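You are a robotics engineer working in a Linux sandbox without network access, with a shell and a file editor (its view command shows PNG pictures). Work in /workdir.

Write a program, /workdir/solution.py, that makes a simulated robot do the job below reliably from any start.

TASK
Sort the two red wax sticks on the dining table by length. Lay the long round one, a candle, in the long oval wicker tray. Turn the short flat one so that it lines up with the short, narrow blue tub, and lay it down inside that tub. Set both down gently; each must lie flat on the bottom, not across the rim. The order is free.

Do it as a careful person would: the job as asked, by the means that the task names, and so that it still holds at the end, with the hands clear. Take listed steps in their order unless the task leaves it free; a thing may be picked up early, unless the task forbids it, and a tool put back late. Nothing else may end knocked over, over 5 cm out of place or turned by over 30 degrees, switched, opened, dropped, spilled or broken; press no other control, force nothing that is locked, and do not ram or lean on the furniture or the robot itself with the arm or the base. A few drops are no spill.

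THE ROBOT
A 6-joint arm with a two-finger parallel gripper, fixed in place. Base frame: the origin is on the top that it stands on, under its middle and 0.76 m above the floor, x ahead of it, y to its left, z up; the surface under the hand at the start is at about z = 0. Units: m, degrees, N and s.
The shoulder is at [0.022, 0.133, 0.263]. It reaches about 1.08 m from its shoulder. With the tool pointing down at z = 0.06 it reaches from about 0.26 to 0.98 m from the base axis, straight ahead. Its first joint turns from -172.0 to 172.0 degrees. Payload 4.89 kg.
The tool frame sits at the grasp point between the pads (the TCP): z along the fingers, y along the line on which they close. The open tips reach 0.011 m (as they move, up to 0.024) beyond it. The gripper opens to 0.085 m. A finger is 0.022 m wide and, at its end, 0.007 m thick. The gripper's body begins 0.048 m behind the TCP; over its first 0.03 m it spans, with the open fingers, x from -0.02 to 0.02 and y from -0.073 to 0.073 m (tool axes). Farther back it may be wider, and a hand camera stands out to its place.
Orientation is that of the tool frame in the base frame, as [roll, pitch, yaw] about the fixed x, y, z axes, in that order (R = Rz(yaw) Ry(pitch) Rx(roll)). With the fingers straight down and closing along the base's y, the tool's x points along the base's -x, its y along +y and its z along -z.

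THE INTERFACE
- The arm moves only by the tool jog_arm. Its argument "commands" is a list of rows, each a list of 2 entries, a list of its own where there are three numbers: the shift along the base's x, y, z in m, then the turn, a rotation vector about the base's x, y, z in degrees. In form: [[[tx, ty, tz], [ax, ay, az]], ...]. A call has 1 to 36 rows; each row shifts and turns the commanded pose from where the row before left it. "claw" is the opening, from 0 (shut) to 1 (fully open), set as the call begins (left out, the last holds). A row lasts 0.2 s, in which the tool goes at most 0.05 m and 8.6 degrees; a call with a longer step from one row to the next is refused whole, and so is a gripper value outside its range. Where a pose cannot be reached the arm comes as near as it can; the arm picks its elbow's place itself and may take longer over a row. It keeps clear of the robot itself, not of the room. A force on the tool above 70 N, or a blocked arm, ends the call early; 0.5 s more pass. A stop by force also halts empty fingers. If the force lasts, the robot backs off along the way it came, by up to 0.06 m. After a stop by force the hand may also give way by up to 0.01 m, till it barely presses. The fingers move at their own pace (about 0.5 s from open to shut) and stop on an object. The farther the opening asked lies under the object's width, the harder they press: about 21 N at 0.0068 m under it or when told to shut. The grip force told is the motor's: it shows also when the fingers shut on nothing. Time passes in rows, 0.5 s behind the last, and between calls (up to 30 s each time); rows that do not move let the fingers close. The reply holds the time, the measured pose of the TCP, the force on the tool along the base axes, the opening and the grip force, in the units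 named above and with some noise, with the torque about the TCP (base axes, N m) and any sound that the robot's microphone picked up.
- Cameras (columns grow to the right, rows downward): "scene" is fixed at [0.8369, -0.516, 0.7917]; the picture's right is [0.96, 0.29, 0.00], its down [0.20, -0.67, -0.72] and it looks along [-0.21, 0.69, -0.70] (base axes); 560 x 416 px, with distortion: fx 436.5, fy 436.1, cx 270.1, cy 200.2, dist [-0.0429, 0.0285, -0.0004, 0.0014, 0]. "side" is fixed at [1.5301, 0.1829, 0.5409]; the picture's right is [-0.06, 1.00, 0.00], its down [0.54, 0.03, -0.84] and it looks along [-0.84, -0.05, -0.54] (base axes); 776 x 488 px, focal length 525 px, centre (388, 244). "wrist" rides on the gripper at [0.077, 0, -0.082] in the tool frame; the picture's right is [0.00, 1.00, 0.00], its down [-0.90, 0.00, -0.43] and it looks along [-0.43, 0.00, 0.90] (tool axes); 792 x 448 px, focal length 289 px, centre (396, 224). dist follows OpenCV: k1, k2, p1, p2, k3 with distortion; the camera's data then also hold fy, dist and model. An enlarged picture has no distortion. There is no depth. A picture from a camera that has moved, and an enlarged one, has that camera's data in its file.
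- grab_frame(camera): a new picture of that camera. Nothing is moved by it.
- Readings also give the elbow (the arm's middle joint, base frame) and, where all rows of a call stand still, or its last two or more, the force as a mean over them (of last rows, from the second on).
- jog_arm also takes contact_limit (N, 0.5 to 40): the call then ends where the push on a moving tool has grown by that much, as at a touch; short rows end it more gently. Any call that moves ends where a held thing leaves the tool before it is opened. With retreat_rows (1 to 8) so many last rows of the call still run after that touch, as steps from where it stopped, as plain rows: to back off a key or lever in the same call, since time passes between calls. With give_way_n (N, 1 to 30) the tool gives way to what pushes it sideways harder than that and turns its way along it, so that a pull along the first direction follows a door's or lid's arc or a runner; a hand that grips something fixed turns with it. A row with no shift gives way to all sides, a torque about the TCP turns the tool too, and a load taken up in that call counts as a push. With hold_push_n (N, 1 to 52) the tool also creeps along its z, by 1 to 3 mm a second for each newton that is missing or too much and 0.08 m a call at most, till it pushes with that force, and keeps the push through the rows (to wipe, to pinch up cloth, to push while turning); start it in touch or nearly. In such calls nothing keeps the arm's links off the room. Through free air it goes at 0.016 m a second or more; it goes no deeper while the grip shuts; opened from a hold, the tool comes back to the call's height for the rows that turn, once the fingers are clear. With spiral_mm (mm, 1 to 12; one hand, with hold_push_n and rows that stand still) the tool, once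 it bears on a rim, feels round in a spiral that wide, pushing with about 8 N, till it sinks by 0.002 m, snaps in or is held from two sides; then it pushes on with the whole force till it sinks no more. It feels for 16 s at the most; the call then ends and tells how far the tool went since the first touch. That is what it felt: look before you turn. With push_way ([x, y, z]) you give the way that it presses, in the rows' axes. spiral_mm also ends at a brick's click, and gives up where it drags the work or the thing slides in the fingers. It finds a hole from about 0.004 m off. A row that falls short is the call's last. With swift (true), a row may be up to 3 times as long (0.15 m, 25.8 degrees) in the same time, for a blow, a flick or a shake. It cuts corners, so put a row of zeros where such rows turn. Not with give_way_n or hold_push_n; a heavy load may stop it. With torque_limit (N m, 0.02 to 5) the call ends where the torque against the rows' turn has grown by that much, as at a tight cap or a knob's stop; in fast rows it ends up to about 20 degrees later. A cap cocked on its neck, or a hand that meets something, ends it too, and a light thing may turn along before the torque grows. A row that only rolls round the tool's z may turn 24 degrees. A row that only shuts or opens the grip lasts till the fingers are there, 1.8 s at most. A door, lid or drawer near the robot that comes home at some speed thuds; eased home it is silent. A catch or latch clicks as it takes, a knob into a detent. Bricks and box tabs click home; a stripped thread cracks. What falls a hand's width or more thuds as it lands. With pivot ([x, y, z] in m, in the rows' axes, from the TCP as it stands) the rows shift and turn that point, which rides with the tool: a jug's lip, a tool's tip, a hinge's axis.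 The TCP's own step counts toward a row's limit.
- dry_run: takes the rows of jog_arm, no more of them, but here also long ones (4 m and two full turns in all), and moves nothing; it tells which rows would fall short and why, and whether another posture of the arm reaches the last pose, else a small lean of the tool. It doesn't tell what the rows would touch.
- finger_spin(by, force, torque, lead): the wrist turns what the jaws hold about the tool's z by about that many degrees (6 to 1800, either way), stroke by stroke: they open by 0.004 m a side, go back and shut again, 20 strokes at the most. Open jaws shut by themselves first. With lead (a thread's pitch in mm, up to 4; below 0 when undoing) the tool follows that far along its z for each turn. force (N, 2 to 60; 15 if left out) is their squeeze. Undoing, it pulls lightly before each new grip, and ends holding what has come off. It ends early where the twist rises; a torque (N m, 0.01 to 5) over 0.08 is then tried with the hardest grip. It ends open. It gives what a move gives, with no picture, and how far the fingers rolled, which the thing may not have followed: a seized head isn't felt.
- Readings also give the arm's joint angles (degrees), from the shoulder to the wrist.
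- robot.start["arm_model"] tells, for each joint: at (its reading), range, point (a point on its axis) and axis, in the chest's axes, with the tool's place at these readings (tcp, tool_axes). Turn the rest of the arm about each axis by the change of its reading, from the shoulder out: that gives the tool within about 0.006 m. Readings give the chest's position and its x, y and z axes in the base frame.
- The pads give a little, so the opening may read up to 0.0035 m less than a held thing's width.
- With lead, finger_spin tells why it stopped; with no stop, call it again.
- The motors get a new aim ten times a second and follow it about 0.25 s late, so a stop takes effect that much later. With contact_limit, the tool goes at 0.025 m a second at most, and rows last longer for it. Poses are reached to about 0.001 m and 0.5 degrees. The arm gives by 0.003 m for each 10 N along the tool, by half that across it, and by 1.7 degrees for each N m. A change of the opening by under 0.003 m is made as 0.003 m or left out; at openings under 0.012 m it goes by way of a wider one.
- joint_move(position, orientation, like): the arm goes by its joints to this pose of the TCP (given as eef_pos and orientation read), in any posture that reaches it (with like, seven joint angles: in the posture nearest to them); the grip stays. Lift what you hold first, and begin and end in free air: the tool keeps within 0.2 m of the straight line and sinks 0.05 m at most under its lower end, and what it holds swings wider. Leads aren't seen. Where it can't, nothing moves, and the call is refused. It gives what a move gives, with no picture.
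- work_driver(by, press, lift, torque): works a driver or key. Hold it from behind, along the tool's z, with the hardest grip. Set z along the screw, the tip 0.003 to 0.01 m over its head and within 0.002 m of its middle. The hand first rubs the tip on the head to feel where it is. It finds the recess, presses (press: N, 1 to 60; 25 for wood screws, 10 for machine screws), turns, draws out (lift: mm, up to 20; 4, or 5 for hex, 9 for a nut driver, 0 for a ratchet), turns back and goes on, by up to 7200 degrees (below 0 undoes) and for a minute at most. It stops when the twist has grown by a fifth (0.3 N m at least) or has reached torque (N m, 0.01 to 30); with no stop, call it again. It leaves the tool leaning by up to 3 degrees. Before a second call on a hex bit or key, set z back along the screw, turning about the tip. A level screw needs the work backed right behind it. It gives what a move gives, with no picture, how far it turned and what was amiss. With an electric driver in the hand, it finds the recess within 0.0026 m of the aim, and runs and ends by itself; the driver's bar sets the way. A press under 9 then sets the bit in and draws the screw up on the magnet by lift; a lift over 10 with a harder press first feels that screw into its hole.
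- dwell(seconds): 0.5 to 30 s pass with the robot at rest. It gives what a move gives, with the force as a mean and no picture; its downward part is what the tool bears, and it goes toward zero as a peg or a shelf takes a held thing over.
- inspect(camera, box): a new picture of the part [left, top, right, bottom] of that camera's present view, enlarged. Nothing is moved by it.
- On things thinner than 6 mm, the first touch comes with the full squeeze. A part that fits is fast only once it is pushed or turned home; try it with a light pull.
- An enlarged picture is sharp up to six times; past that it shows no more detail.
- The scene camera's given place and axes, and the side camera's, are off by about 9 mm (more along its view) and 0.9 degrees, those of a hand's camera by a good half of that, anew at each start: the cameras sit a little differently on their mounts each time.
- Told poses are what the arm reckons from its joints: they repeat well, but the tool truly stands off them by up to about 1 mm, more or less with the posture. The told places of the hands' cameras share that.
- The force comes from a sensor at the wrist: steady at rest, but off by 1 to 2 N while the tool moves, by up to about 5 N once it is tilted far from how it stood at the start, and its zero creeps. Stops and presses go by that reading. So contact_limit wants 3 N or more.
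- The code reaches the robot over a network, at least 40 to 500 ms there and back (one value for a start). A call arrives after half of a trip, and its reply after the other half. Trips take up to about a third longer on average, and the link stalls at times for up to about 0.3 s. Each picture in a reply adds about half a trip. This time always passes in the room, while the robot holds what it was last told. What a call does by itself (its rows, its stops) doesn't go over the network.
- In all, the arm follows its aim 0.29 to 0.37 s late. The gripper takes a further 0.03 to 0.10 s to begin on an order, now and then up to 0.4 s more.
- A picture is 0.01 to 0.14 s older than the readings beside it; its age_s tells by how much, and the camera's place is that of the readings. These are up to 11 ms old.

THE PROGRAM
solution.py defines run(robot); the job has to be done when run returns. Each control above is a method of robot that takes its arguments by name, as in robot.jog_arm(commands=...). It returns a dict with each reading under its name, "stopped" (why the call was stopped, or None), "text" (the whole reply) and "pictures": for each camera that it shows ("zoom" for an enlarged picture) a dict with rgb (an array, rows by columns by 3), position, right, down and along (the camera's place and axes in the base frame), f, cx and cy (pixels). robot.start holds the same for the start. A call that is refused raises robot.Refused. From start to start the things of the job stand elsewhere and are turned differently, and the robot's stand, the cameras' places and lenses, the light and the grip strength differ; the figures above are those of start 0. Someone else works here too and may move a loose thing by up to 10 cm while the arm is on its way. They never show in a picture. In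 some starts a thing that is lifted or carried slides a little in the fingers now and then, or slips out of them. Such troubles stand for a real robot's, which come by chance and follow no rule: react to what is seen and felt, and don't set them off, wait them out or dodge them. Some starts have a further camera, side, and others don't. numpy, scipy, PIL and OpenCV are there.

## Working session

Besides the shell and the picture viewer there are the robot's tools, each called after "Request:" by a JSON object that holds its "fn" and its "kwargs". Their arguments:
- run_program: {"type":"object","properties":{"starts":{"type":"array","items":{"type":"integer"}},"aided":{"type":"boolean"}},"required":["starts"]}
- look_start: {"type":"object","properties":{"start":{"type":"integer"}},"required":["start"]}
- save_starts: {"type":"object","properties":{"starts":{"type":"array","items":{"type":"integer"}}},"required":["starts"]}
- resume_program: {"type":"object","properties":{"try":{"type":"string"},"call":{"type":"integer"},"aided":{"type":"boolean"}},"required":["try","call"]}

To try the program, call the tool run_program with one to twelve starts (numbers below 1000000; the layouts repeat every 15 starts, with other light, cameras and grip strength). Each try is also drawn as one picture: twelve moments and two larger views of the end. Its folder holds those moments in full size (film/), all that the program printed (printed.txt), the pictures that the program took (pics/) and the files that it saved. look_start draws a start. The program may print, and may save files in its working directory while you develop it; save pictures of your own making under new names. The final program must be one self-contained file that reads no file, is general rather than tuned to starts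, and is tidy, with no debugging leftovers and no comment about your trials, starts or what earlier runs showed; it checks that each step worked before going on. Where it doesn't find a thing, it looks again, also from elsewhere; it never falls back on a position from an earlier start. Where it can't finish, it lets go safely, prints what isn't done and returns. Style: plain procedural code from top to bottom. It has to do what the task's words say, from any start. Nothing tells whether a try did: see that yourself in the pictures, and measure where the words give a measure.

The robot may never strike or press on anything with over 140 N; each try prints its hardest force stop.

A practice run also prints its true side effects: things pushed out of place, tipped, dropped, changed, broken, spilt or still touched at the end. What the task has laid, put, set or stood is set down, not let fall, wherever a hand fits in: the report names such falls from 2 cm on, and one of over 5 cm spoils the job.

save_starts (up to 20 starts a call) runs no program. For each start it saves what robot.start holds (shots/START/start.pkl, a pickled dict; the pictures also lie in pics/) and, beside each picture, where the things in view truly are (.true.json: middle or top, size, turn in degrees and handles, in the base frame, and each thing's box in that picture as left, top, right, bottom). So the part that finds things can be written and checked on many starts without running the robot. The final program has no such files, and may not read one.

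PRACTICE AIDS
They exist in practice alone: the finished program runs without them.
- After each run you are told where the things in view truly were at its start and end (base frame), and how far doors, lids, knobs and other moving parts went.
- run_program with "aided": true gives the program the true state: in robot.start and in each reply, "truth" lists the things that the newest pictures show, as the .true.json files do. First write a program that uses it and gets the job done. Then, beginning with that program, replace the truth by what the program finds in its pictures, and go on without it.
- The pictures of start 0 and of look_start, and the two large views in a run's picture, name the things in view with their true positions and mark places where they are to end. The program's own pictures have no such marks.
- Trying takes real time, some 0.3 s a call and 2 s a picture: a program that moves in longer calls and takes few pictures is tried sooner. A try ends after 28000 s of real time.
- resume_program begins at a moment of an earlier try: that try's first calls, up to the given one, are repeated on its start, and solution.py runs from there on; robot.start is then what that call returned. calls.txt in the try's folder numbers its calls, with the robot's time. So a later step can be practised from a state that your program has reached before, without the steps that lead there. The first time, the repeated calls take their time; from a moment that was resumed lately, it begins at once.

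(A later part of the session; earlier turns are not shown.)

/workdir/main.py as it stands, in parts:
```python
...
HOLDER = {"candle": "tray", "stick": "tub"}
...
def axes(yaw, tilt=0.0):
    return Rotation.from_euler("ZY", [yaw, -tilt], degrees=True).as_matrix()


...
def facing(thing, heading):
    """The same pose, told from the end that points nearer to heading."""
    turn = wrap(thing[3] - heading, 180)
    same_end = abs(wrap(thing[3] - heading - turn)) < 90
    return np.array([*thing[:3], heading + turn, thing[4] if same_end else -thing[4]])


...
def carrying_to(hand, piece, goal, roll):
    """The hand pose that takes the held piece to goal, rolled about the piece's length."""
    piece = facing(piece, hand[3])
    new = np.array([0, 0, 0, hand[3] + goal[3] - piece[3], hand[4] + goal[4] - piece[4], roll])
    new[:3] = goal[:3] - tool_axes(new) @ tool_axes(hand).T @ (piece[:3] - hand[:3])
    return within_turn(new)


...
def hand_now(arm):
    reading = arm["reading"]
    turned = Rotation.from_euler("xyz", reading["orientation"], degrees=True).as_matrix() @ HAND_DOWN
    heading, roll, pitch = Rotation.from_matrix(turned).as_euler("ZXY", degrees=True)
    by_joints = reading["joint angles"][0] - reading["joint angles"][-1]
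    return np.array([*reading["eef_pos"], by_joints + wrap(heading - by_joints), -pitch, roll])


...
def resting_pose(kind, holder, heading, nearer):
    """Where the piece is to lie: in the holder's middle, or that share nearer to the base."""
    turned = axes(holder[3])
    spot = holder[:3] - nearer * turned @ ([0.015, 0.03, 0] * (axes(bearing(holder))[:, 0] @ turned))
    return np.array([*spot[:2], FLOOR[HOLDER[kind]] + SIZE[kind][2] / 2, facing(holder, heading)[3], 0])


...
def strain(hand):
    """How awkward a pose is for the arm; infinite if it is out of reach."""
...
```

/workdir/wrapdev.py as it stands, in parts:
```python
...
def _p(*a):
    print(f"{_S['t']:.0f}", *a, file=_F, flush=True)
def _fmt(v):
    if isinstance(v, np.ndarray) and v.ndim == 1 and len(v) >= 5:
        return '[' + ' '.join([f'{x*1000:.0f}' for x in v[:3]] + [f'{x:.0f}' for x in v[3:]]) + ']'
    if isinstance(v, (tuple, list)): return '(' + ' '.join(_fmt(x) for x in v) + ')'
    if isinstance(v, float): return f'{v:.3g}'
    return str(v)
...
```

```bash
cd /workdir && cat wrapdev.py && cat last.sh && cat ed.py && sed -n 1,80p mishap.py && awk 'length>120' main.py | wc -l
```

```text
# ---- practice wrapper
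import pickle, time
_run = run
_LOG = []
_NM = {'candle': 'candle', 'bottle wax stick': 'stick', 'laundry tablet tub': 'tub', 'wicker tray': 'tray', 'wine glass': 'glass'}
_S = {'t': 0, 'dry': 0, 'T': {}, 'tag': ''}
_F = None
def _p(*a):
    print(f"{_S['t']:.0f}", *a, file=_F, flush=True)
def _fmt(v):
    if isinstance(v, np.ndarray) and v.ndim == 1 and len(v) >= 5:
        return '[' + ' '.join([f'{x*1000:.0f}' for x in v[:3]] + [f'{x:.0f}' for x in v[3:]]) + ']'
    if isinstance(v, (tuple, list)): return '(' + ' '.join(_fmt(x) for x in v) + ')'
    if isinstance(v, float): return f'{v:.3g}'
    return str(v)
class _R:
    def __init__(s, r): s.r = r; s.start = r.start; s.Refused = r.Refused
    def __getattr__(s, n):
        def f(**k):
            q = getattr(s.r, n)(**k)
            _S['t'] = q.get('time_s', _S['t'])
            for t in q.get('truth', []):
                kk = _NM.get(t['name'])
                if t['name'] == 'slice of bread' and t['centre'][0] > _S.get('bread', [0])[0]: _S['bread'] = t['centre']
                if kk and 'centre' in t: _S['T'][kk] = np.array([*t['centre'], t['yaw'] + (90 if kk == 'candle' else 0), t['tilt']], float)
            if n == 'dry_run':
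                _S['dry'] += 1
                if 'every row' not in q['text'] and _S['dry'] < 2 and _S['tag'].startswith(('plan', 'shove')): _p('    dry', q['text'][:110])
            if n == 'grab_frame':
                _LOG.append(dict(tag=_S['tag'] + '.' + k['camera'], pic=q['pictures'][k['camera']], truth=q.get('truth', []), t=_S['t']))
            if n == 'jog_arm':
                if q['stopped']: _p('    stop', q['stopped'][:45], q['eef_pos'], q['wrist_force'])
                if 'claw' in k and len(k['commands']) == 1 and not any(k['commands'][0][0]): _p('    claw', round(k['claw'] * 85, 1), '->', round(q['grip_width'] * 1000, 1), q['grasp_force'], 'z', q['eef_pos'][2], 'stick z', _S['T'].get('stick', [0]*3)[2])
            return q
        return f
def _trace(name):
    fn = globals()[name]
    def g(arm, *a, **k):
        _S['dry'] = 0; old = _S['tag']; _S['tag'] = name + ('_' + a[0] if a and isinstance(a[0], str) else '')
        out = fn(arm, *a, **k); _S['tag'] = old
        kind = next((x for x in a if isinstance(x, str)), 'stick' if name in ('tip_over', 'let_go_in_tub') else '')
        if name == 'locate' and kind in ('tub', 'tray') and out is not None: return out
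        _p(name, kind, _fmt(out if name != 'plan_move' or out is None else (a[2], *out)), *(['dry', _S['dry']] if name == 'plan_move' else []), *([(arm['camera_error'] * 1000).round(1)] if name == 'calibrate' else []),
           *(['true', _fmt(_S['T'][kind])] if kind in _S['T'] else []), *(['tub', _fmt(_S['T']['tub'])] if kind == 'stick' and 'tub' in _S['T'] and name in ('bring_in', 'shove', 'let_go_in_tub') else []))
        return out
    globals()[name] = g
for _n in ('calibrate', 'locate', 'is_done', 'plan_move', 'pick_up', 'bring_in', 'shove', 'tip_over', 'let_go_in_tub'): _trace(_n)
_move = move
def move(arm, path, *a, **k):
    ok = _move(arm, path, *a, **k)
    if not ok and not arm['reading']['stopped']: _p('    SHORT', _fmt(path[-1]), _fmt(hand_now(arm)))
    return ok
def run(robot):
    global _F
    _F = open('trace.txt', 'w')
    try: _run(_R(robot))
    finally: pickle.dump(dict(log=_LOG), open('log.pkl', 'wb'))
n=$(ls -d runs/* | sed 's/_start.*//' | sort | tail -1); for d in ${n}_*; do echo "## $d"; grep -v -E "${2:-calibrate|is_done .* False|locate|== case|claw (38|29|26|40)|force on the tool}" $d/trace.txt | sed 's/ stick z.*//' | cut -c1-${1:-170}; done
class Ed:
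    def __init__(s,f='/workdir/main.py'): s.f=f; s.s=open(f).read()
    def rep(s,a,b,n=1):
        assert s.s.count(a)==n,(s.s.count(a),a); s.s=s.s.replace(a,b)
    def between(s,a,b,new):
        i=s.s.index(a); j=s.s.index(b,i) if b else len(s.s); s.s=s.s[:i]+new+s.s[j:]
    def save(s): open(s.f,'w').write(s.s)


# ---- practice only: let a piece fall at a chosen place to test the recovery
import os, re
_CASES = {
 # kind, relative to, along, across, yaw, roll, underside height
 0: ('candle', 'tub', 0.0, 0.0, 80, 0, 0.036),      # across the rim
 1: ('candle', 'tub', 0.04, 0.0, 0, 0, 0.036),      # lengthwise over the tub
 2: ('candle', 'tub', 0.0, 0.043, 0, 0, 0.034),     # beside the tub
 3: ('candle', 'tub', 0.0, 0.075, 75, 0, 0.036),    # leaning from outside
 4: ('stick', 'tub', 0.0, 0.0, 70, 0, 0.036),       # across the rim
 5: ('stick', 'tub', 0.035, 0.0, 0, 0, 0.036),      # one end on the end wall
 6: ('stick', 'tub', 0.0, 0.046, 0, 0, 0.034),      # beside the tub
 7: ('stick', 'tub', 0.0, 0.022, 8, 0, 0.036),      # on the side wall
 8: ('stick', 'tub', 0.0, 0.05, 60, 0, 0.036),      # leaning from outside
 9: ('candle', 'tray', 0.0, 0.07, 60, 0, 0.036),    # on the tray's rim
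 10: ('stick', 'bread', 0.0, 0.05, 30, 0, 0.03),    # half on the bread
 11: ('stick', 'self', -0.05, -0.03, 0, 74, 0.03),  # on its narrow side
 12: ('stick', 'tub', 0.0, 0.0, 28, 0, 0.036),      # askew over the tub
 13: ('candle', 'tub', 0.0, 0.01, 20, 0, 0.036),    # askew over the tub
}
_bring_in = bring_in
_DONE = []
def bring_in(arm, kind, piece, holder, release):
    case = _CASES[_CASE(arm)]
    if kind != case[0] or _DONE: return _bring_in(arm, kind, piece, holder, release)
    _DONE.append(1)
    _, ref, al, ac, yaw, roll, under = case
    if roll:
        _S['n'] = _S.get('n', 0) + 1; roll = (68, 78, 58, 82, 72, 50, 64, 76)[_S['n'] % 8]; al, ac = (np.array([0.6, 0.3]) - piece[:2]) * [1, 1]
    base = {'self': np.array([*piece[:3], 0, 0]), 'bread': np.array([*_S.get('bread', [0.5, 0.15, 0]), 0, 0])}.get(ref, arm['known'].get(ref))
    hand = hand_now(arm); piece = facing(piece, hand[3])
    base = facing(base, 0)
    side = np.sign(np.dot(axes(base[3])[:2, 1], [-1, 0] if ref == 'tray' else [-0.5, 1]))
    spot = base[:3] + axes(base[3]) @ [al, ac * side, 0]
    goal = facing(np.array([*spot[:2], under + SIZE[kind][2] / 2, piece[3] if ref == 'self' else base[3] + yaw, 0]), easy_heading(spot))
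    over = carrying_to(hand, piece, goal, roll)
    if roll: over[2] = max(over[2], 0.056)
    high = shifted(over, [0, 0, 0.008])
    ok = move(arm, [*carry_path(kind, hand, piece, high), over], step=0.025)
    if not holding(arm): _DONE.clear()
    arm['known'][kind] = np.array([*held_pose(hand, piece, hand_now(arm))[:2], SIZE[kind][2] / 2, goal[3], 0])
    set_fingers(arm, 0.04 if not roll or _S['n'] % 2 else 0.085)
    arm['robot'].dwell(seconds=1)
    if roll and _S['T'][kind][2] < 0.011 and _S['n'] < 10: _DONE.clear()
    _p('== LET FALL', case, ok, 'true', _fmt(_S['T'][kind]), 'tub', _fmt(_S['T']['tub']))
    return False
def _CASE(arm):
    if 'case' not in _S:
        m = re.search(r'start(\d+)', os.getcwd())
        _S['case'] = (int(m.group(1)) // 1000 - 1) % len(_CASES) if m else int(np.asarray(arm['robot'].start['pictures']['scene']['rgb']).sum()) % len(_CASES)
        _p('== case', _S['case'], os.getcwd())
    return _S['case']
0
```

```bash
cd /workdir && cat > moved.py <<'EOF'


# ---- practice only: the remembered holder place is wrong once, as if it had been moved
import os, re
_plan = plan_move
_bring = bring_in
_SEEN = {}
_START = [None]
def _ang(arm):
    return float(np.asarray(arm['robot'].start['pictures']['scene']['rgb']).sum() % 360)
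def bring_in(arm, kind, piece, holder, release):
    if kind not in _SEEN:
        _SEEN[kind] = 1
        a = _ang(arm) + (90 if kind == 'stick' else 0)
        for k in range(8):
            h = holder.copy(); h[:3] += 0.09 * axes(a + 45 * k)[:, 0]
            pl = carrying_to(hand_now(arm), facing(piece, hand_now(arm)[3]), resting_pose(kind, h, release[0], release[2]), release[1])
            if strain(pl) < 1: break
        _p('== MOVED', kind, _fmt(holder), _fmt(h))
        holder = arm['known'][HOLDER[kind]] = h
    return _bring(arm, kind, piece, holder, release)
EOF
cat main.py wrapdev.py moved.py > solution.py
```

```text
(no output)
```

Request:
{"fn": "run_program", "kwargs": {"starts": [45,46,47,48,49,50], "aided": true}}

```text
start 45: the program ran to its end; ended at 143 s after 115 calls; force stops 0; side effects: none; picture: runs/027_start45/film.png
truly, at the start (base frame, m): candle middle [0.492, 0.03, 0.011], turned -167.0 degrees; wicker tray top [0.995, 0.051, 0.008], turned -153.0 degrees; bottle wax stick middle [0.459, 0.369, 0.008], turned -9.0 degrees; laundry tablet tub top [0.686, -0.023, 0.004], turned 164.0 degrees; slice of bread middle [0.5, 0.201, 0.007]; slice of bread middle [0.35, 0.201, 0.007]; croissant middle [0.2, 0.2, 0.027], turned -160.0 degrees; laundry tablet tub middle [0.686, -0.023, 0.015], turned 164.0 degrees; wine glass middle [0.7, 0.48, 0.068], turned 180.0 degrees
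truly, at the end (base frame, m): candle middle [0.993, 0.049, 0.019], turned -63.0 degrees; wicker tray top [0.995, 0.051, 0.008], turned -153.0 degrees; bottle wax stick middle [0.685, -0.023, 0.012], turned -16.0 degrees; laundry tablet tub top [0.686, -0.024, 0.004], turned 164.0 degrees; laundry tablet tub middle [0.686, -0.024, 0.015], turned 164.0 degrees; wicker tray middle [0.995, 0.051, 0.014], turned -153.0 degrees; slice of bread middle [0.5, 0.201, 0.007]
The candle lies in the tray.
The stick lies in the tub.

start 46: the program ran to its end; ended at 173 s after 127 calls; force stops 0; side effects: none; picture: runs/027_start46/film.png
truly, at the start (base frame, m): candle middle [0.455, -0.06, 0.011], turned -74.0 degrees; wicker tray top [0.92, -0.002, 0.008], turned -84.0 degrees; bottle wax stick middle [0.465, 0.328, 0.008], turned -78.0 degrees; laundry tablet tub top [0.652, 0.03, 0.004], turned -15.0 degrees; laundry tablet tub middle [0.652, 0.03, 0.015], turned -15.0 degrees; slice of bread middle [0.5, 0.151, 0.007]
truly, at the end (base frame, m): candle middle [0.916, -0.002, 0.019], turned -171.0 degrees; wicker tray top [0.92, -0.002, 0.008], turned -84.0 degrees; bottle wax stick middle [0.651, 0.029, 0.012], turned -15.0 degrees; laundry tablet tub top [0.652, 0.029, 0.004], turned -15.0 degrees; laundry tablet tub middle [0.652, 0.029, 0.015], turned -15.0 degrees; slice of bread middle [0.5, 0.151, 0.007]; wicker tray middle [0.92, -0.002, 0.014], turned -84.0 degrees; slice of bread middle [0.35, 0.151, 0.007]
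The candle lies in the tray.
The stick lies in the tub.

start 47: the program ran to its end; ended at 182 s after 139 calls; force stops 0; side effects: none; picture: runs/027_start47/film.png
truly, at the start (base frame, m): candle middle [0.362, -0.034, 0.011], turned 59.0 degrees; wicker tray top [0.9, 0.05, 0.008], turned -90.0 degrees; bottle wax stick middle [0.611, 0.398, 0.008], turned -156.0 degrees; laundry tablet tub top [0.708, 0.027, 0.004], turned -133.0 degrees; laundry tablet tub middle [0.708, 0.027, 0.015], turned -133.0 degrees; slice of bread middle [0.4, 0.151, 0.007]; slice of bread middle [0.55, 0.151, 0.007]; croissant middle [0.25, 0.15, 0.027], turned -160.0 degrees
truly, at the end (base frame, m): candle middle [0.9, 0.051, 0.019], turned 0.0 degrees; wicker tray top [0.9, 0.05, 0.008], turned -90.0 degrees; bottle wax stick middle [0.707, 0.026, 0.012], turned -134.0 degrees; laundry tablet tub top [0.708, 0.027, 0.004], turned -134.0 degrees; laundry tablet tub middle [0.708, 0.027, 0.015], turned -134.0 degrees; wicker tray middle [0.9, 0.05, 0.014], turned -90.0 degrees; slice of bread middle [0.55, 0.151, 0.007]; slice of bread middle [0.4, 0.151, 0.007]; wine glass middle [0.75, 0.43, 0.068], turned 180.0 degrees
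The candle lies in the tray.
The stick lies in the tub.

start 48: the program ran to its end; ended at 179 s after 150 calls; force stops 0; side effects: none; picture: runs/027_start48/film.png
truly, at the start (base frame, m): candle middle [0.279, 0.013, 0.011], turned -110.0 degrees; wicker tray top [1.053, 0.033, 0.008], turned -171.0 degrees; bottle wax stick middle [0.702, 0.309, 0.008], turned 55.0 degrees; laundry tablet tub top [0.7, -0.062, 0.004], turned -82.0 degrees; laundry tablet tub middle [0.7, -0.062, 0.015], turned -82.0 degrees; slice of bread middle [0.55, 0.151, 0.007]; slice of bread middle [0.4, 0.151, 0.007]
truly, at the end (base frame, m): candle middle [1.053, 0.033, 0.019], turned 101.0 degrees; wicker tray top [1.053, 0.033, 0.008], turned -171.0 degrees; bottle wax stick middle [0.699, -0.061, 0.012], turned -82.0 degrees; laundry tablet tub top [0.699, -0.062, 0.004], turned -82.0 degrees; laundry tablet tub middle [0.699, -0.062, 0.015], turned -82.0 degrees; slice of bread middle [0.55, 0.151, 0.007]
The candle lies in the tray.
The stick lies in the tub.

start 49: the program ran to its end; ended at 173 s after 160 calls; force stops 0; side effects: none; picture: runs/027_start49/film.png
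truly, at the start (base frame, m): candle middle [0.329, -0.114, 0.011], turned 149.0 degrees; wicker tray top [1.055, -0.018, 0.008], turned -157.0 degrees; bottle wax stick middle [0.585, 0.334, 0.008], turned 106.0 degrees; laundry tablet tub top [0.736, -0.077, 0.004], turned 139.0 degrees; slice of bread middle [0.4, 0.151, 0.007]; slice of bread middle [0.55, 0.151, 0.007]; croissant middle [0.25, 0.15, 0.027], turned -160.0 degrees; wine glass middle [0.75, 0.43, 0.068], turned 180.0 degrees
truly, at the end (base frame, m): candle middle [1.052, -0.019, 0.019], turned -66.0 degrees; wicker tray top [1.055, -0.018, 0.008], turned -157.0 degrees; bottle wax stick middle [0.736, -0.077, 0.012], turned 139.0 degrees; laundry tablet tub top [0.736, -0.078, 0.004], turned 139.0 degrees; laundry tablet tub middle [0.736, -0.078, 0.015], turned 139.0 degrees; wicker tray middle [1.055, -0.018, 0.014], turned -157.0 degrees; slice of bread middle [0.55, 0.151, 0.007]
The candle lies in the tray.
The stick lies in the tub.

start 50: the program ran to its end; ended at 179 s after 152 calls; force stops 0; side effects: none; picture: runs/027_start50/film.png
truly, at the start (base frame, m): candle middle [0.136, -0.27, 0.011], turned 156.0 degrees; wicker tray top [0.694, -0.629, 0.008], turned -57.0 degrees; bottle wax stick middle [0.602, -0.139, 0.008], turned 124.0 degrees; laundry tablet tub top [0.506, -0.404, 0.004], turned 29.0 degrees; slice of bread middle [0.46, -0.247, 0.007]; wine glass middle [0.799, -0.191, 0.068], turned 135.0 degrees; slice of bread middle [0.354, -0.141, 0.007]; laundry tablet tub middle [0.506, -0.404, 0.015], turned 29.0 degrees; soup spoon middle [0.892, -0.013, 0.005], turned 135.0 degrees; croissant middle [0.247, -0.035, 0.027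], turned 155.0 degrees
truly, at the end (base frame, m): candle middle [0.691, -0.626, 0.019], turned -149.0 degrees; wicker tray top [0.694, -0.629, 0.008], turned -57.0 degrees; bottle wax stick middle [0.503, -0.405, 0.012], turned -151.0 degrees; laundry tablet tub top [0.506, -0.403, 0.004], turned 29.0 degrees; laundry tablet tub middle [0.506, -0.403, 0.015], turned 29.0 degrees; slice of bread middle [0.46, -0.247, 0.007]; wicker tray middle [0.694, -0.629, 0.014], turned -57.0 degrees; wine glass middle [0.799, -0.191, 0.068], turned 135.0 degrees; slice of bread middle [0.354, -0.141, 0.007]
The candle lies in the tray.
The stick lies in the tub.
```

```bash
cd /workdir && sh last.sh 150 'calibrate|is_done .* False|locate|claw|force on the tool|plan_move|pick_up'
```

```text
## runs/027_start45
40 == MOVED candle [992 52 15 28 0] [904 35 15 28 0]
49 bring_in candle True true [903 35 41 28 1]
77 bring_in candle True true [991 52 20 27 8]
84 is_done candle True true [993 49 19 27 11]
104 == MOVED stick [686 -23 15 164 -0] [703 -112 15 164 -0]
117 bring_in stick True true [685 -23 13 -16 1] tub [686 -23 15 164 0]
127 let_go_in_tub stick None true [685 -23 12 -16 0] tub [686 -24 15 164 0]
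133 is_done stick True true [685 -23 12 -16 0]
136 is_done candle True true [993 49 19 27 11]
141 is_done stick True true [685 -23 12 -16 0]
## runs/027_start46
45 == MOVED candle [917 -4 15 98 0] [898 -92 15 98 0]
54 bring_in candle True true [898 -93 41 -83 9]
92 bring_in candle True true [917 -2 21 -81 7]
102 is_done candle True true [916 -2 19 -81 11]
127 == MOVED stick [651 29 15 165 0] [740 10 15 165 0]
141 bring_in stick True true [651 29 12 -15 0] tub [652 30 15 -15 0]
152 let_go_in_tub stick None true [651 29 12 -15 0] tub [652 29 15 -15 0]
159 is_done stick True true [651 29 12 -15 0]
164 is_done candle True true [916 -2 19 -81 11]
170 is_done stick True true [651 29 12 -15 0]
## runs/027_start47
66 == MOVED candle [895 49 15 91 0] [953 -20 15 91 0]
68     stop stopped in row 6: the held thing left the too [0.3949, -0.0561, 0.0703] [-0.3, 0.1, -0.5]
68 bring_in candle False true [348 -60 11 149 74]
104 bring_in candle True true [900 51 19 90 75]
113 is_done candle True true [900 51 19 90 77]
133 == MOVED stick [707 27 15 46 0] [776 85 15 46 0]
146 bring_in stick True true [708 26 12 -134 1] tub [708 27 15 -133 0]
153     stop stopped in row 1: the held thing left the too [0.7085, 0.0282, 0.0327] [-0.7, -0.1, 0.2]
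157 let_go_in_tub stick None true [707 26 12 -134 0] tub [708 27 15 -134 0]
167 is_done stick True true [707 26 12 -134 0]
171 is_done candle True true [900 51 19 90 77]
179 is_done stick True true [707 26 12 -134 0]
## runs/027_start48
36 == MOVED candle [1052 36 15 9 0] [1050 -54 15 9 0]
38     stop stopped in row 8: the held thing left the too [0.4055, 0.0009, 0.0709] [1.2, 1.0, -0.2]
38 bring_in candle False true [349 7 11 -20 14]
66     stop stopped in row 7: the held thing left the too [0.4536, 0.0091, 0.0702] [0.9, 1.1, -0.3]
66 bring_in candle False true [399 10 11 -20 11]
100 bring_in candle True true [1053 33 19 191 11]
112 is_done candle True true [1053 33 19 191 11]
129 == MOVED stick [700 -61 15 98 -0] [765 2 15 98 -0]
142 bring_in stick True true [700 -61 12 -82 0] tub [700 -62 15 -82 0]
151     stop stopped in row 4: the held thing left the too [0.6993, -0.0617, 0.0452] [0.2, 0.5, -0.3]
154 let_go_in_tub stick None true [699 -61 12 -82 0] tub [700 -62 15 -82 0]
164 is_done stick True true [699 -61 12 -82 0]
170 is_done candle True true [1053 33 19 191 11]
177 is_done stick True true [699 -61 12 -82 0]
## runs/027_start49
39 == MOVED candle [1051 -19 15 23 0] [1037 70 15 23 0]
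50 bring_in candle True true [1037 69 40 23 1]
86 bring_in candle True true [1052 -19 19 24 34]
92 is_done candle True true [1052 -19 19 24 34]
113 == MOVED stick [736 -77 15 139 -0] [789 -4 15 139 -0]
114     stop stopped in row 5: the held thing left the too [0.5939, 0.3212, 0.0697] [-0.3, 0.3, -0.2]
114 bring_in stick False true [586 334 8 106 0] tub [736 -77 15 139 0]
147 bring_in stick True true [736 -78 12 139 0] tub [736 -77 15 140 0]
156 let_go_in_tub stick None true [736 -77 12 139 0] tub [736 -78 15 139 0]
163 is_done stick True true [736 -77 12 139 0]
166 is_done candle True true [1052 -19 19 24 34]
172 is_done stick True true [736 -77 12 139 0]
## runs/027_start50
36 == MOVED candle [693 -633 15 121 0] [671 -546 15 121 0]
45 bring_in candle True true [671 -545 42 -59 7]
70 bring_in candle True true [691 -626 19 -59 15]
77 is_done candle True true [691 -626 19 -59 11]
94 == MOVED stick [504 -405 15 29 -0] [417 -427 15 29 -0]
100 bring_in stick False true [415 -428 49 -151 0] tub [506 -404 15 29 0]
142 bring_in stick True true [503 -405 14 -151 2] tub [506 -404 15 29 0]
152 let_go_in_tub stick None true [503 -405 12 -151 0] tub [506 -403 15 29 0]
164 is_done stick True true [503 -405 12 -151 0]
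169 is_done candle True true [691 -626 19 -59 11]
178 is_done stick True true [503 -405 12 -151 0]
```

```bash
cd /workdir && cp main.py solution.py && python3 -m pyflakes solution.py 2>&1 | head; for n in $(grep -oE '^[A-Z_]+ =' solution.py | tr -d ' ='); do c=$(grep -cw $n solution.py); [ $c -lt 2 ] && echo unused $n; done; for n in $(grep -oE '^def [a-z_]+' solution.py | cut -c5-); do c=$(grep -cw $n solution.py); [ $c -lt 2 ] && echo unused $n; done; grep -n -E 'truth|open\(|pickle' solution.py; md5sum solution.py
```

```text
python3.13: No module named pyflakes
unused run
d3e77de5d048390b084b8366838e4141  solution.py
```

Request:
{"fn": "run_program", "kwargs": {"starts": [105,106,107,108,109,110,111,112,113,114,115,116]}}

```text
start 105: the program ran to its end; ended at 322 s after 217 calls; force stops 0; side effects: none; picture: runs/028_start105/film.png
truly, at the start (base frame, m): candle middle [0.492, 0.03, 0.011], turned -167.0 degrees; wicker tray top [0.995, 0.051, 0.008], turned -153.0 degrees; bottle wax stick middle [0.459, 0.369, 0.008], turned -9.0 degrees; laundry tablet tub top [0.686, -0.023, 0.004], turned 164.0 degrees; slice of bread middle [0.5, 0.201, 0.007]; laundry tablet tub middle [0.686, -0.023, 0.015], turned 164.0 degrees; wine glass middle [0.7, 0.48, 0.068], turned 180.0 degrees; slice of bread middle [0.35, 0.201, 0.007]
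truly, at the end (base frame, m): candle middle [0.997, 0.046, 0.019], turned -65.0 degrees; wicker tray top [0.996, 0.051, 0.008], turned -153.0 degrees; bottle wax stick middle [0.536, 0.277, 0.013], turned -16.0 degrees; laundry tablet tub top [0.686, -0.023, 0.004], turned 164.0 degrees; wicker tray middle [0.996, 0.051, 0.014], turned -153.0 degrees; water carafe middle [1.053, 0.32, 0.095], turned 180.0 degrees; laundry tablet tub middle [0.686, -0.023, 0.015], turned 164.0 degrees
The candle lies in the tray.
Not done: the stick is not in the tub: the stick was not found.

start 106: the program ran to its end; ended at 126 s after 95 calls; force stops 0; side effects: none; picture: runs/028_start106/film.png
truly, at the start (base frame, m): candle middle [0.455, -0.06, 0.011], turned -74.0 degrees; wicker tray top [0.92, -0.002, 0.008], turned -84.0 degrees; bottle wax stick middle [0.465, 0.328, 0.008], turned -78.0 degrees; laundry tablet tub top [0.652, 0.03, 0.004], turned -15.0 degrees; wine glass middle [0.7, 0.43, 0.068], turned 180.0 degrees; slice of bread middle [0.5, 0.151, 0.007]; slice of bread middle [0.35, 0.151, 0.007]; soup spoon middle [0.64, 0.621, 0.005], turned 180.0 degrees; croissant middle [0.2, 0.15, 0.027], turned -160.0 degrees; dinner napkin middle [0.18, 0.63, 0.002], its own corners [[0.257, 0.706, 0.001], [0.251, 0.707, 0.002], [0.252, 0.701, 0.003], [0.254, 0.7, 0.004]], 26% lying open
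truly, at the end (base frame, m): candle middle [0.919, -0.002, 0.019], turned -172.0 degrees; wicker tray top [0.92, -0.002, 0.008], turned -84.0 degrees; bottle wax stick middle [0.651, 0.03, 0.012], turned -15.0 degrees; laundry tablet tub top [0.652, 0.03, 0.004], turned -15.0 degrees; laundry tablet tub middle [0.652, 0.03, 0.015], turned -15.0 degrees; slice of bread middle [0.5, 0.151, 0.007]; wicker tray middle [0.92, -0.002, 0.014], turned -84.0 degrees; slice of bread middle [0.35, 0.151, 0.007]
The candle lies in the tray.
The stick lies in the tub.

start 107: the program ran to its end; ended at 118 s after 85 calls; force stops 0; side effects: none; picture: runs/028_start107/film.png
truly, at the start (base frame, m): candle middle [0.362, -0.034, 0.011], turned 59.0 degrees; wicker tray top [0.9, 0.05, 0.008], turned -90.0 degrees; bottle wax stick middle [0.611, 0.398, 0.008], turned -156.0 degrees; laundry tablet tub top [0.708, 0.027, 0.004], turned -133.0 degrees; laundry tablet tub middle [0.708, 0.027, 0.015], turned -133.0 degrees; slice of bread middle [0.55, 0.151, 0.007]; wicker tray middle [0.9, 0.05, 0.014], turned -90.0 degrees; slice of bread middle [0.4, 0.151, 0.007]
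truly, at the end (base frame, m): candle middle [0.903, 0.053, 0.019], turned 2.0 degrees; wicker tray top [0.9, 0.05, 0.008], turned -90.0 degrees; bottle wax stick middle [0.707, 0.026, 0.012], turned -134.0 degrees; laundry tablet tub top [0.709, 0.027, 0.004], turned -133.0 degrees; laundry tablet tub middle [0.709, 0.027, 0.015], turned -133.0 degrees; wicker tray middle [0.9, 0.05, 0.014], turned -90.0 degrees; slice of bread middle [0.55, 0.151, 0.007]; slice of bread middle [0.4, 0.151, 0.007]; wine glass middle [0.75, 0.43, 0.068], turned 180.0 degrees; water carafe middle [1.103, 0.27, 0.095], turned 180.0 degrees
The candle lies in the tray.
The stick lies in the tub.

start 108: the program ran to its end; ended at 156 s after 118 calls; force stops 0; side effects: none; picture: runs/028_start108/film.png
truly, at the start (base frame, m): candle middle [0.279, 0.013, 0.011], turned -110.0 degrees; wicker tray top [1.053, 0.033, 0.008], turned -171.0 degrees; bottle wax stick middle [0.702, 0.309, 0.008], turned 55.0 degrees; laundry tablet tub top [0.7, -0.062, 0.004], turned -82.0 degrees
truly, at the end (base frame, m): candle middle [1.05, 0.036, 0.019], turned -81.0 degrees; wicker tray top [1.054, 0.033, 0.008], turned -171.0 degrees; bottle wax stick middle [0.7, -0.062, 0.012], turned -82.0 degrees; laundry tablet tub top [0.7, -0.062, 0.004], turned -82.0 degrees; laundry tablet tub middle [0.7, -0.062, 0.015], turned -82.0 degrees; slice of bread middle [0.55, 0.151, 0.007]; wicker tray middle [1.054, 0.033, 0.014], turned -171.0 degrees
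The candle lies in the tray.
The stick lies in the tub.

start 109: the program ran to its end; ended at 146 s after 121 calls; force stops 0; side effects: none; picture: runs/028_start109/film.png
truly, at the start (base frame, m): candle middle [0.329, -0.114, 0.011], turned 149.0 degrees; wicker tray top [1.055, -0.018, 0.008], turned -157.0 degrees; bottle wax stick middle [0.585, 0.334, 0.008], turned 106.0 degrees; laundry tablet tub top [0.736, -0.077, 0.004], turned 139.0 degrees; laundry tablet tub middle [0.736, -0.077, 0.015], turned 139.0 degrees
truly, at the end (base frame, m): candle middle [1.056, -0.02, 0.019], turned -68.0 degrees; wicker tray top [1.055, -0.018, 0.008], turned -157.0 degrees; bottle wax stick middle [0.736, -0.077, 0.012], turned 139.0 degrees; laundry tablet tub top [0.737, -0.077, 0.004], turned 140.0 degrees; laundry tablet tub middle [0.737, -0.077, 0.015], turned 140.0 degrees; wicker tray middle [1.055, -0.018, 0.014], turned -157.0 degrees; slice of bread middle [0.55, 0.151, 0.007]
The candle lies in the tray.
The stick lies in the tub.

start 110: the program ran to its end; ended at 127 s after 96 calls; force stops 0; side effects: none; picture: runs/028_start110/film.png
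truly, at the start (base frame, m): candle middle [0.136, -0.27, 0.011], turned 156.0 degrees; wicker tray top [0.694, -0.629, 0.008], turned -57.0 degrees; bottle wax stick middle [0.602, -0.139, 0.008], turned 124.0 degrees; laundry tablet tub top [0.506, -0.404, 0.004], turned 29.0 degrees; croissant middle [0.247, -0.035, 0.027], turned 155.0 degrees; slice of bread middle [0.354, -0.141, 0.007]; slice of bread middle [0.46, -0.247, 0.007]; dinner napkin middle [0.573, 0.318, 0.002], its own corners [[0.681, 0.318, 0.001], [0.677, 0.323, 0.002], [0.674, 0.318, 0.003], [0.674, 0.316, 0.004]], 26% lying open
truly, at the end (base frame, m): candle middle [0.701, -0.631, 0.019], turned -147.0 degrees; wicker tray top [0.694, -0.629, 0.008], turned -57.0 degrees; bottle wax stick middle [0.505, -0.404, 0.012], turned -151.0 degrees; laundry tablet tub top [0.506, -0.404, 0.004], turned 29.0 degrees; laundry tablet tub middle [0.506, -0.404, 0.015], turned 29.0 degrees; slice of bread middle [0.46, -0.247, 0.007]; wicker tray middle [0.694, -0.629, 0.014], turned -57.0 degrees; wine glass middle [0.799, -0.191, 0.068], turned 135.0 degrees; slice of bread middle [0.354, -0.141, 0.007]
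The candle lies in the tray.
The stick lies in the tub.

start 111: the program ran to its end; ended at 152 s after 118 calls; force stops 0; side effects: none; picture: runs/028_start111/film.png
truly, at the start (base frame, m): candle middle [0.315, 0.045, 0.011], turned 125.0 degrees; wicker tray top [1.055, 0.046, 0.008], turned 81.0 degrees; bottle wax stick middle [0.626, 0.391, 0.008], turned 71.0 degrees; laundry tablet tub top [0.722, -0.1, 0.004], turned -10.0 degrees; slice of bread middle [0.4, 0.201, 0.007]; slice of bread middle [0.55, 0.201, 0.007]; croissant middle [0.25, 0.2, 0.027], turned -160.0 degrees; laundry tablet tub middle [0.722, -0.1, 0.015], turned -10.0 degrees
truly, at the end (base frame, m): candle middle [1.029, 0.048, 0.019], turned -10.0 degrees; wicker tray top [1.055, 0.046, 0.008], turned 81.0 degrees; bottle wax stick middle [0.722, -0.098, 0.012], turned -9.0 degrees; laundry tablet tub top [0.722, -0.1, 0.004], turned -9.0 degrees; laundry tablet tub middle [0.722, -0.1, 0.015], turned -9.0 degrees; wicker tray middle [1.055, 0.046, 0.014], turned 81.0 degrees; slice of bread middle [0.55, 0.201, 0.007]
The candle lies in the tray.
The stick lies in the tub.

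start 112: the program ran to its end; ended at 112 s after 89 calls; force stops 0; side effects: none; picture: runs/028_start112/film.png
truly, at the start (base frame, m): candle middle [0.519, -0.056, 0.011], turned -106.0 degrees; wicker tray top [0.972, -0.05, 0.008], turned 178.0 degrees; bottle wax stick middle [0.466, 0.35, 0.008], turned -167.0 degrees; laundry tablet tub top [0.687, -0.099, 0.004], turned -83.0 degrees; laundry tablet tub middle [0.687, -0.099, 0.015], turned -83.0 degrees
truly, at the end (base frame, m): candle middle [0.955, -0.045, 0.019], turned -92.0 degrees; wicker tray top [0.972, -0.05, 0.008], turned 178.0 degrees; bottle wax stick middle [0.686, -0.098, 0.012], turned 97.0 degrees; laundry tablet tub top [0.686, -0.099, 0.004], turned -83.0 degrees; laundry tablet tub middle [0.686, -0.099, 0.015], turned -83.0 degrees; wicker tray middle [0.972, -0.05, 0.014], turned 178.0 degrees; slice of bread middle [0.5, 0.151, 0.007]
The candle lies in the tray.
The stick lies in the tub.

start 113: the program ran to its end; ended at 226 s after 142 calls; force stops 0; side effects: none; picture: runs/028_start113/film.png
truly, at the start (base frame, m): candle middle [0.399, -0.115, 0.011], turned -150.0 degrees; wicker tray top [1.038, 0.068, 0.008], turned -4.0 degrees; bottle wax stick middle [0.564, 0.319, 0.008], turned 108.0 degrees; laundry tablet tub top [0.796, -0.081, 0.004], turned -99.0 degrees; slice of bread middle [0.55, 0.151, 0.007]; laundry tablet tub middle [0.796, -0.081, 0.015], turned -99.0 degrees; slice of bread middle [0.4, 0.151, 0.007]; croissant middle [0.25, 0.15, 0.027], turned -160.0 degrees
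truly, at the end (base frame, m): candle middle [1.039, 0.077, 0.019], turned -95.0 degrees; wicker tray top [1.038, 0.068, 0.008], turned -4.0 degrees; bottle wax stick middle [0.795, -0.082, 0.012], turned 81.0 degrees; laundry tablet tub top [0.796, -0.081, 0.004], turned -99.0 degrees; laundry tablet tub middle [0.796, -0.081, 0.015], turned -99.0 degrees; wicker tray middle [1.038, 0.068, 0.014], turned -4.0 degrees; slice of bread middle [0.55, 0.151, 0.007]
The candle lies in the tray.
The stick lies in the tub.

start 114: the program ran to its end; ended at 132 s after 107 calls; force stops 0; side effects: none; picture: runs/028_start114/film.png
truly, at the start (base frame, m): candle middle [0.323, -0.12, 0.011], turned -96.0 degrees; wicker tray top [0.9, 0.05, 0.008], turned -90.0 degrees; bottle wax stick middle [0.639, 0.277, 0.008], turned 1.0 degrees; laundry tablet tub top [0.694, -0.131, 0.004], turned -22.0 degrees; laundry tablet tub middle [0.694, -0.131, 0.015], turned -22.0 degrees
truly, at the end (base frame, m): candle middle [0.899, 0.052, 0.019], turned 0.0 degrees; wicker tray top [0.9, 0.05, 0.008], turned -90.0 degrees; bottle wax stick middle [0.692, -0.13, 0.012], turned -22.0 degrees; laundry tablet tub top [0.695, -0.131, 0.004], turned -22.0 degrees; laundry tablet tub middle [0.695, -0.131, 0.015], turned -22.0 degrees; wicker tray middle [0.9, 0.05, 0.014], turned -90.0 degrees; slice of bread middle [0.55, 0.151, 0.007]
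The candle lies in the tray.
The stick lies in the tub.

start 115: the program ran to its end; ended at 139 s after 85 calls; force stops 0; side effects: none; picture: runs/028_start115/film.png
truly, at the start (base frame, m): candle middle [0.492, -0.047, 0.011], turned -128.0 degrees; wicker tray top [0.897, -0.043, 0.008], turned -81.0 degrees; bottle wax stick middle [0.65, 0.219, 0.008], turned -62.0 degrees; laundry tablet tub top [0.65, -0.069, 0.004], turned -92.0 degrees
truly, at the end (base frame, m): candle middle [0.895, -0.042, 0.019], turned -170.0 degrees; wicker tray top [0.897, -0.043, 0.008], turned -81.0 degrees; bottle wax stick middle [0.651, -0.069, 0.012], turned -92.0 degrees; laundry tablet tub top [0.65, -0.068, 0.004], turned -92.0 degrees; laundry tablet tub middle [0.65, -0.068, 0.015], turned -92.0 degrees; wicker tray middle [0.897, -0.043, 0.014], turned -81.0 degrees; slice of bread middle [0.5, 0.151, 0.007]
The candle lies in the tray.
The stick lies in the tub.

start 116: the program ran to its end; ended at 136 s after 91 calls; force stops 0; side effects: none; picture: runs/028_start116/film.png
truly, at the start (base frame, m): candle middle [0.47, -0.008, 0.011], turned -90.0 degrees; wicker tray top [0.969, -0.05, 0.008], turned 85.0 degrees; bottle wax stick middle [0.608, 0.327, 0.008], turned -78.0 degrees; laundry tablet tub top [0.628, -0.126, 0.004], turned 174.0 degrees; slice of bread middle [0.5, 0.151, 0.007]; wine glass middle [0.7, 0.43, 0.068], turned 180.0 degrees; slice of bread middle [0.35, 0.151, 0.007]; soup spoon middle [0.64, 0.621, 0.005], turned 180.0 degrees; croissant middle [0.2, 0.15, 0.027], turned -160.0 degrees
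truly, at the end (base frame, m): candle middle [0.942, -0.045, 0.019], turned 175.0 degrees; wicker tray top [0.969, -0.05, 0.008], turned 85.0 degrees; bottle wax stick middle [0.628, -0.127, 0.012], turned 174.0 degrees; laundry tablet tub top [0.628, -0.127, 0.004], turned 174.0 degrees; laundry tablet tub middle [0.628, -0.127, 0.015], turned 174.0 degrees; wicker tray middle [0.969, -0.05, 0.014], turned 85.0 degrees; slice of bread middle [0.5, 0.151, 0.007]
The candle lies in the tray.
The stick lies in the tub.
```

View /workdir/runs/028_start105/film.png

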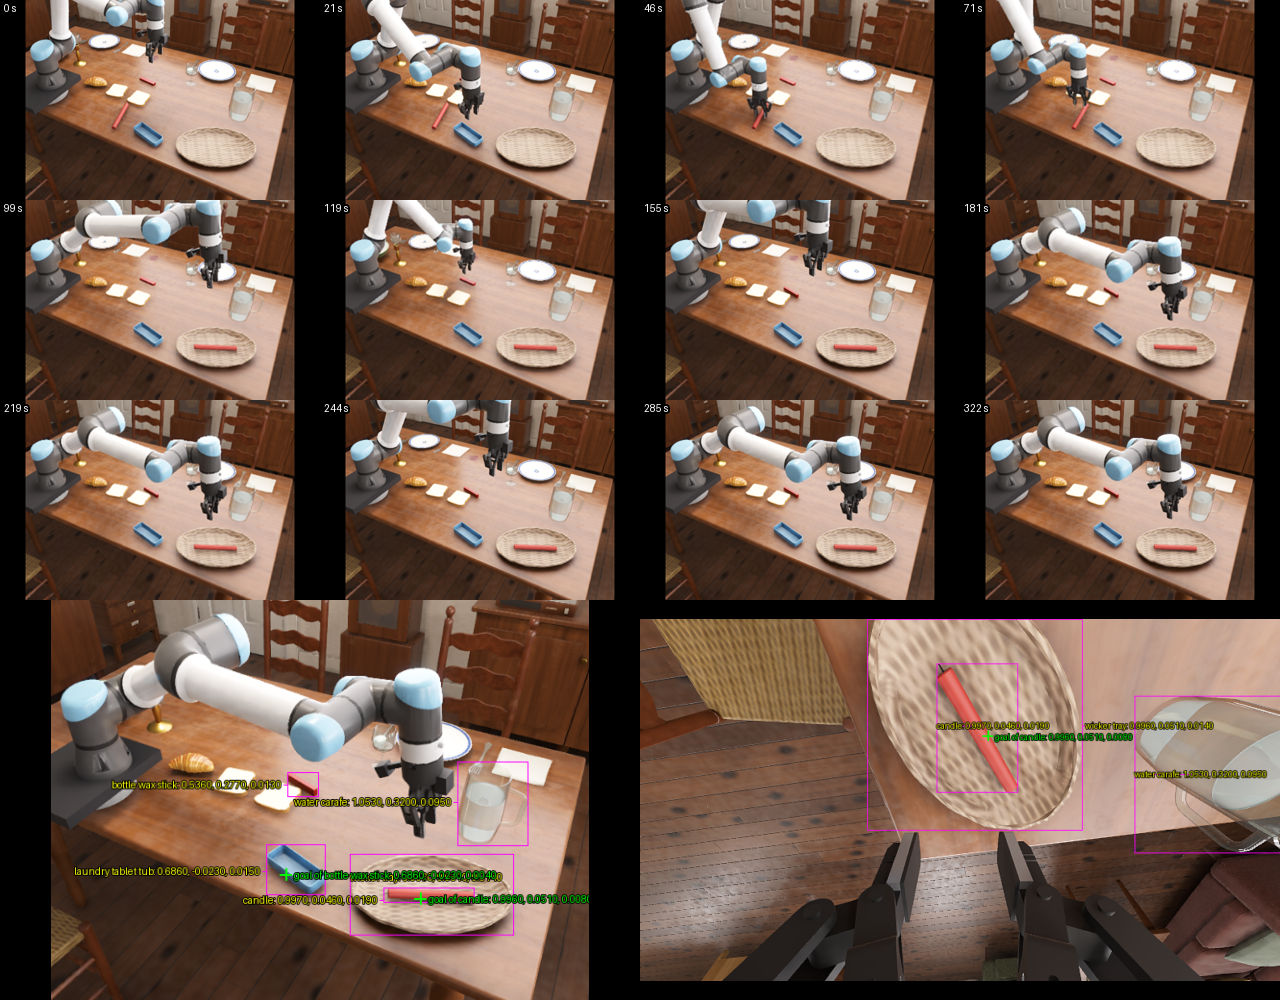

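```bash
cd /workdir/runs/028_start105 && ls . && ls pics | grep png | wc -l && cut -c1-150 calls.txt | awk 'NR>40' | grep -v dry_run | head -130
```

```text
calls.txt
film
film.png
pics
printed.txt
solution.py
98
41 64.6 s jog_arm
42 64.9 s grab_frame
45 71.1 s jog_arm
46 71.5 s grab_frame
47 73.2 s jog_arm
48 76.1 s jog_arm
49 76.4 s grab_frame
50 78.8 s jog_arm
51 85.7 s jog_arm
52 86.0 s grab_frame
53 87.7 s jog_arm
54 88.1 s grab_frame
55 91.8 s jog_arm
56 93.2 s jog_arm
57 95.6 s jog_arm
59 99.5 s jog_arm
60 99.9 s grab_frame
61 100.5 s grab_frame
63 104.0 s jog_arm
64 104.4 s grab_frame
65 105.0 s grab_frame
66 105.6 s grab_frame
67 106.2 s grab_frame
69 110.9 s jog_arm
70 111.3 s grab_frame
72 113.4 s jog_arm
73 113.8 s grab_frame
76 118.6 s jog_arm
77 119.0 s grab_frame
78 120.7 s jog_arm
79 123.5 s jog_arm
80 123.9 s grab_frame
81 125.8 s jog_arm
82 129.2 s jog_arm
83 131.4 s jog_arm
85 135.7 s jog_arm
86 136.1 s grab_frame
87 136.7 s grab_frame
89 140.1 s jog_arm
90 140.5 s grab_frame
91 141.1 s grab_frame
92 141.8 s grab_frame
94 144.5 s jog_arm
95 144.8 s grab_frame
97 150.0 s jog_arm
98 150.4 s grab_frame
100 153.7 s jog_arm
101 154.1 s grab_frame
102 154.7 s grab_frame
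103 155.4 s grab_frame
105 160.8 s jog_arm
106 161.1 s grab_frame
107 161.8 s grab_frame
108 162.4 s grab_frame
110 170.2 s jog_arm
111 170.6 s grab_frame
112 171.3 s grab_frame
113 171.9 s grab_frame
115 175.4 s jog_arm
116 175.8 s grab_frame
118 181.0 s jog_arm
119 181.3 s grab_frame
121 185.8 s jog_arm
122 186.2 s grab_frame
123 186.8 s grab_frame
124 187.5 s grab_frame
126 191.4 s jog_arm
127 191.8 s grab_frame
129 197.1 s jog_arm
130 197.5 s grab_frame
132 203.0 s jog_arm
133 203.4 s grab_frame
134 204.0 s grab_frame
135 204.7 s grab_frame
137 209.7 s jog_arm
138 210.1 s grab_frame
140 213.5 s jog_arm
141 213.9 s grab_frame
143 218.6 s jog_arm
144 219.0 s grab_frame
145 219.6 s grab_frame
146 220.2 s grab_frame
148 223.1 s jog_arm
149 223.5 s grab_frame
150 224.2 s grab_frame
152 227.6 s jog_arm
153 228.0 s grab_frame
154 228.6 s grab_frame
155 229.2 s grab_frame
156 229.8 s grab_frame
158 233.8 s jog_arm
159 234.2 s grab_frame
161 239.4 s jog_arm
162 239.7 s grab_frame
164 243.0 s jog_arm
165 243.4 s grab_frame
166 244.0 s grab_frame
167 244.7 s grab_frame
169 249.2 s jog_arm
170 249.6 s grab_frame
171 250.2 s grab_frame
172 250.8 s grab_frame
174 257.1 s jog_arm
175 257.5 s grab_frame
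177 262.6 s jog_arm
178 263.0 s grab_frame
180 268.1 s jog_arm
181 268.4 s grab_frame
182 269.1 s grab_frame
183 269.8 s grab_frame
185 274.4 s jog_arm
186 274.8 s grab_frame
188 278.7 s jog_arm
189 279.1 s grab_frame
191 283.8 s jog_arm
192 284.2 s grab_frame
193 284.8 s grab_frame
194 285.4 s grab_frame
196 290.4 s jog_arm
197 290.8 s grab_frame
199 296.6 s jog_arm
200 297.0 s grab_frame
202 303.4 s jog_arm
203 303.8 s grab_frame
204 304.4 s grab_frame
205 305.1 s grab_frame
207 310.2 s jog_arm
208 310.5 s grab_frame
210 313.9 s jog_arm
211 314.2 s grab_frame
```

```bash
cd /workdir && ls runs/028_start105/pics | grep png | sed -n 28,52p | tr '\n' ' '; cat dev.py | head -40; cat sheet.py; cat t_dbg.py
```

```text
081_scene.png 082_side.png 085_wrist.png 089_wrist.png 094_wrist.png 097_wrist.png 105_wrist.png 106_wrist.png 109_wrist.png 110_scene.png 111_side.png 114_wrist.png 118_wrist.png 121_wrist.png 122_scene.png 123_side.png 126_wrist.png 127_scene.png 128_side.png 131_wrist.png 133_scene.png 134_side.png 137_wrist.png 141_wrist.png 144_wrist.png import pickle,json,glob,cv2,numpy as np
NAMES={'candle':'candle','bottle wax stick':'stick','laundry tablet tub':'tub','wicker tray':'tray','wine glass':'glass','water carafe':'carafe'}
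def truth(things):
    o={}
    for t in things:
        k=NAMES.get(t['name'])
        if not k: continue
        if 'centre' in t: o[k]=np.array([*t['centre'],t['yaw']+(90 if k=='candle' else 0),t.get('tilt',0)])
        elif k not in o: o[k]=np.array([*t['top'][:2],0.0135 if k=='tray' else 0.015,t['yaw'],0])
    return o
def shots():
    for d in sorted(glob.glob('shots/*'),key=lambda s:int(s.split('/')[1])):
        s=pickle.load(open(d+'/start.pkl','rb')); T={}
        for c in s['pictures']: T.update(truth(json.load(open(f'{d}/pics/000_{c}.true.json'))['things']))
        for c,p in s['pictures'].items(): yield d.split('/')[1]+c,p,T
def logs(pat='runs/013*'):
    for d in sorted(glob.glob(pat)):
        try: L=pickle.load(open(d+'/log.pkl','rb'))['log']
        except FileNotFoundError: continue
        for i,e in enumerate(L): yield f"{d[5:].replace('_start','s')}_{i}_{e['tag']}",e['pic'],truth(e['truth'])
def proj(c,P):
    d=np.atleast_2d(P)-c['position']; z=d@c['along']; x=d@c['right']/z; y=d@c['down']/z
    if 'dist' in c:
        k1,k2,p1,p2,k3=c['dist']; r=x*x+y*y; s=1+k1*r+k2*r*r+k3*r**3
        x,y=x*s+2*p1*x*y+p2*(r+2*x*x),y*s+p1*(r+2*y*y)+2*p2*x*y
    return np.c_[c['cx']+c['f']*x,c['cy']+c.get('fy',c['f'])*y]
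import pickle,sys,cv2,numpy as np
def sheet(ims,labels,out,cols=4,scale=0.7):
    ims=[cv2.resize(np.ascontiguousarray(m),None,fx=scale,fy=scale,interpolation=cv2.INTER_AREA) for m in ims]
    h=max(m.shape[0] for m in ims); w=max(m.shape[1] for m in ims)
    W=np.zeros((h*((len(ims)+cols-1)//cols),w*cols,3),np.uint8)
    for i,(m,l) in enumerate(zip(ims,labels)):
        m=m.copy(); cv2.putText(m,str(l),(4,16),0,0.5,(0,0,0),3); cv2.putText(m,str(l),(4,16),0,0.5,(255,255,0),1)
        W[(i//cols)*h:(i//cols)*h+m.shape[0],(i%cols)*w:(i%cols)*w+m.shape[1]]=m
    cv2.imwrite(out,W[...,::-1])
if __name__=='__main__':
    L=pickle.load(open(sys.argv[1],'rb'))['log']
    sheet([e['pic']['rgb'] for e in L],[f"{i} {e['tag']}" for i,e in enumerate(L)],'pics/sheet.png',5,0.5)
from dev import *
from sheet import sheet
import main as M, sys
np.set_printoptions(precision=3,suppress=True)
ims=[];labs=[]
L=pickle.load(open(sys.argv[1]+'/log.pkl','rb'))['log']; kind=sys.argv[2]; t0,t1=float(sys.argv[3]),float(sys.argv[4])
for i,e in enumerate(L):
    if t0<=e['t']<=t1 and e['tag'].startswith(('pick_up','bring')):
        T=truth(e['truth']); pic=M.prepare(e['pic'],'wrist')
        g=None if kind not in T else T[kind]*[1,1,1,1,0]
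        F=M.find_coloured(pic,kind,True,g)
        print(i,e['t'],e['tag'],'true',T.get(kind),[(round(m,2),p) for m,p in F])
        im=e['pic']['rgb'].copy()
        for m,p in F: cv2.polylines(im,[np.clip(M.silhouette(pic,kind,p),-5e3,5e3).astype(np.int32)],True,(0,255,0),1)
        ims.append(im);labs.append(f"{i} {e['t']} {e['tag']}")
sheet(ims[:12],labs[:12],'pics/sheet.png',3,0.5)
```

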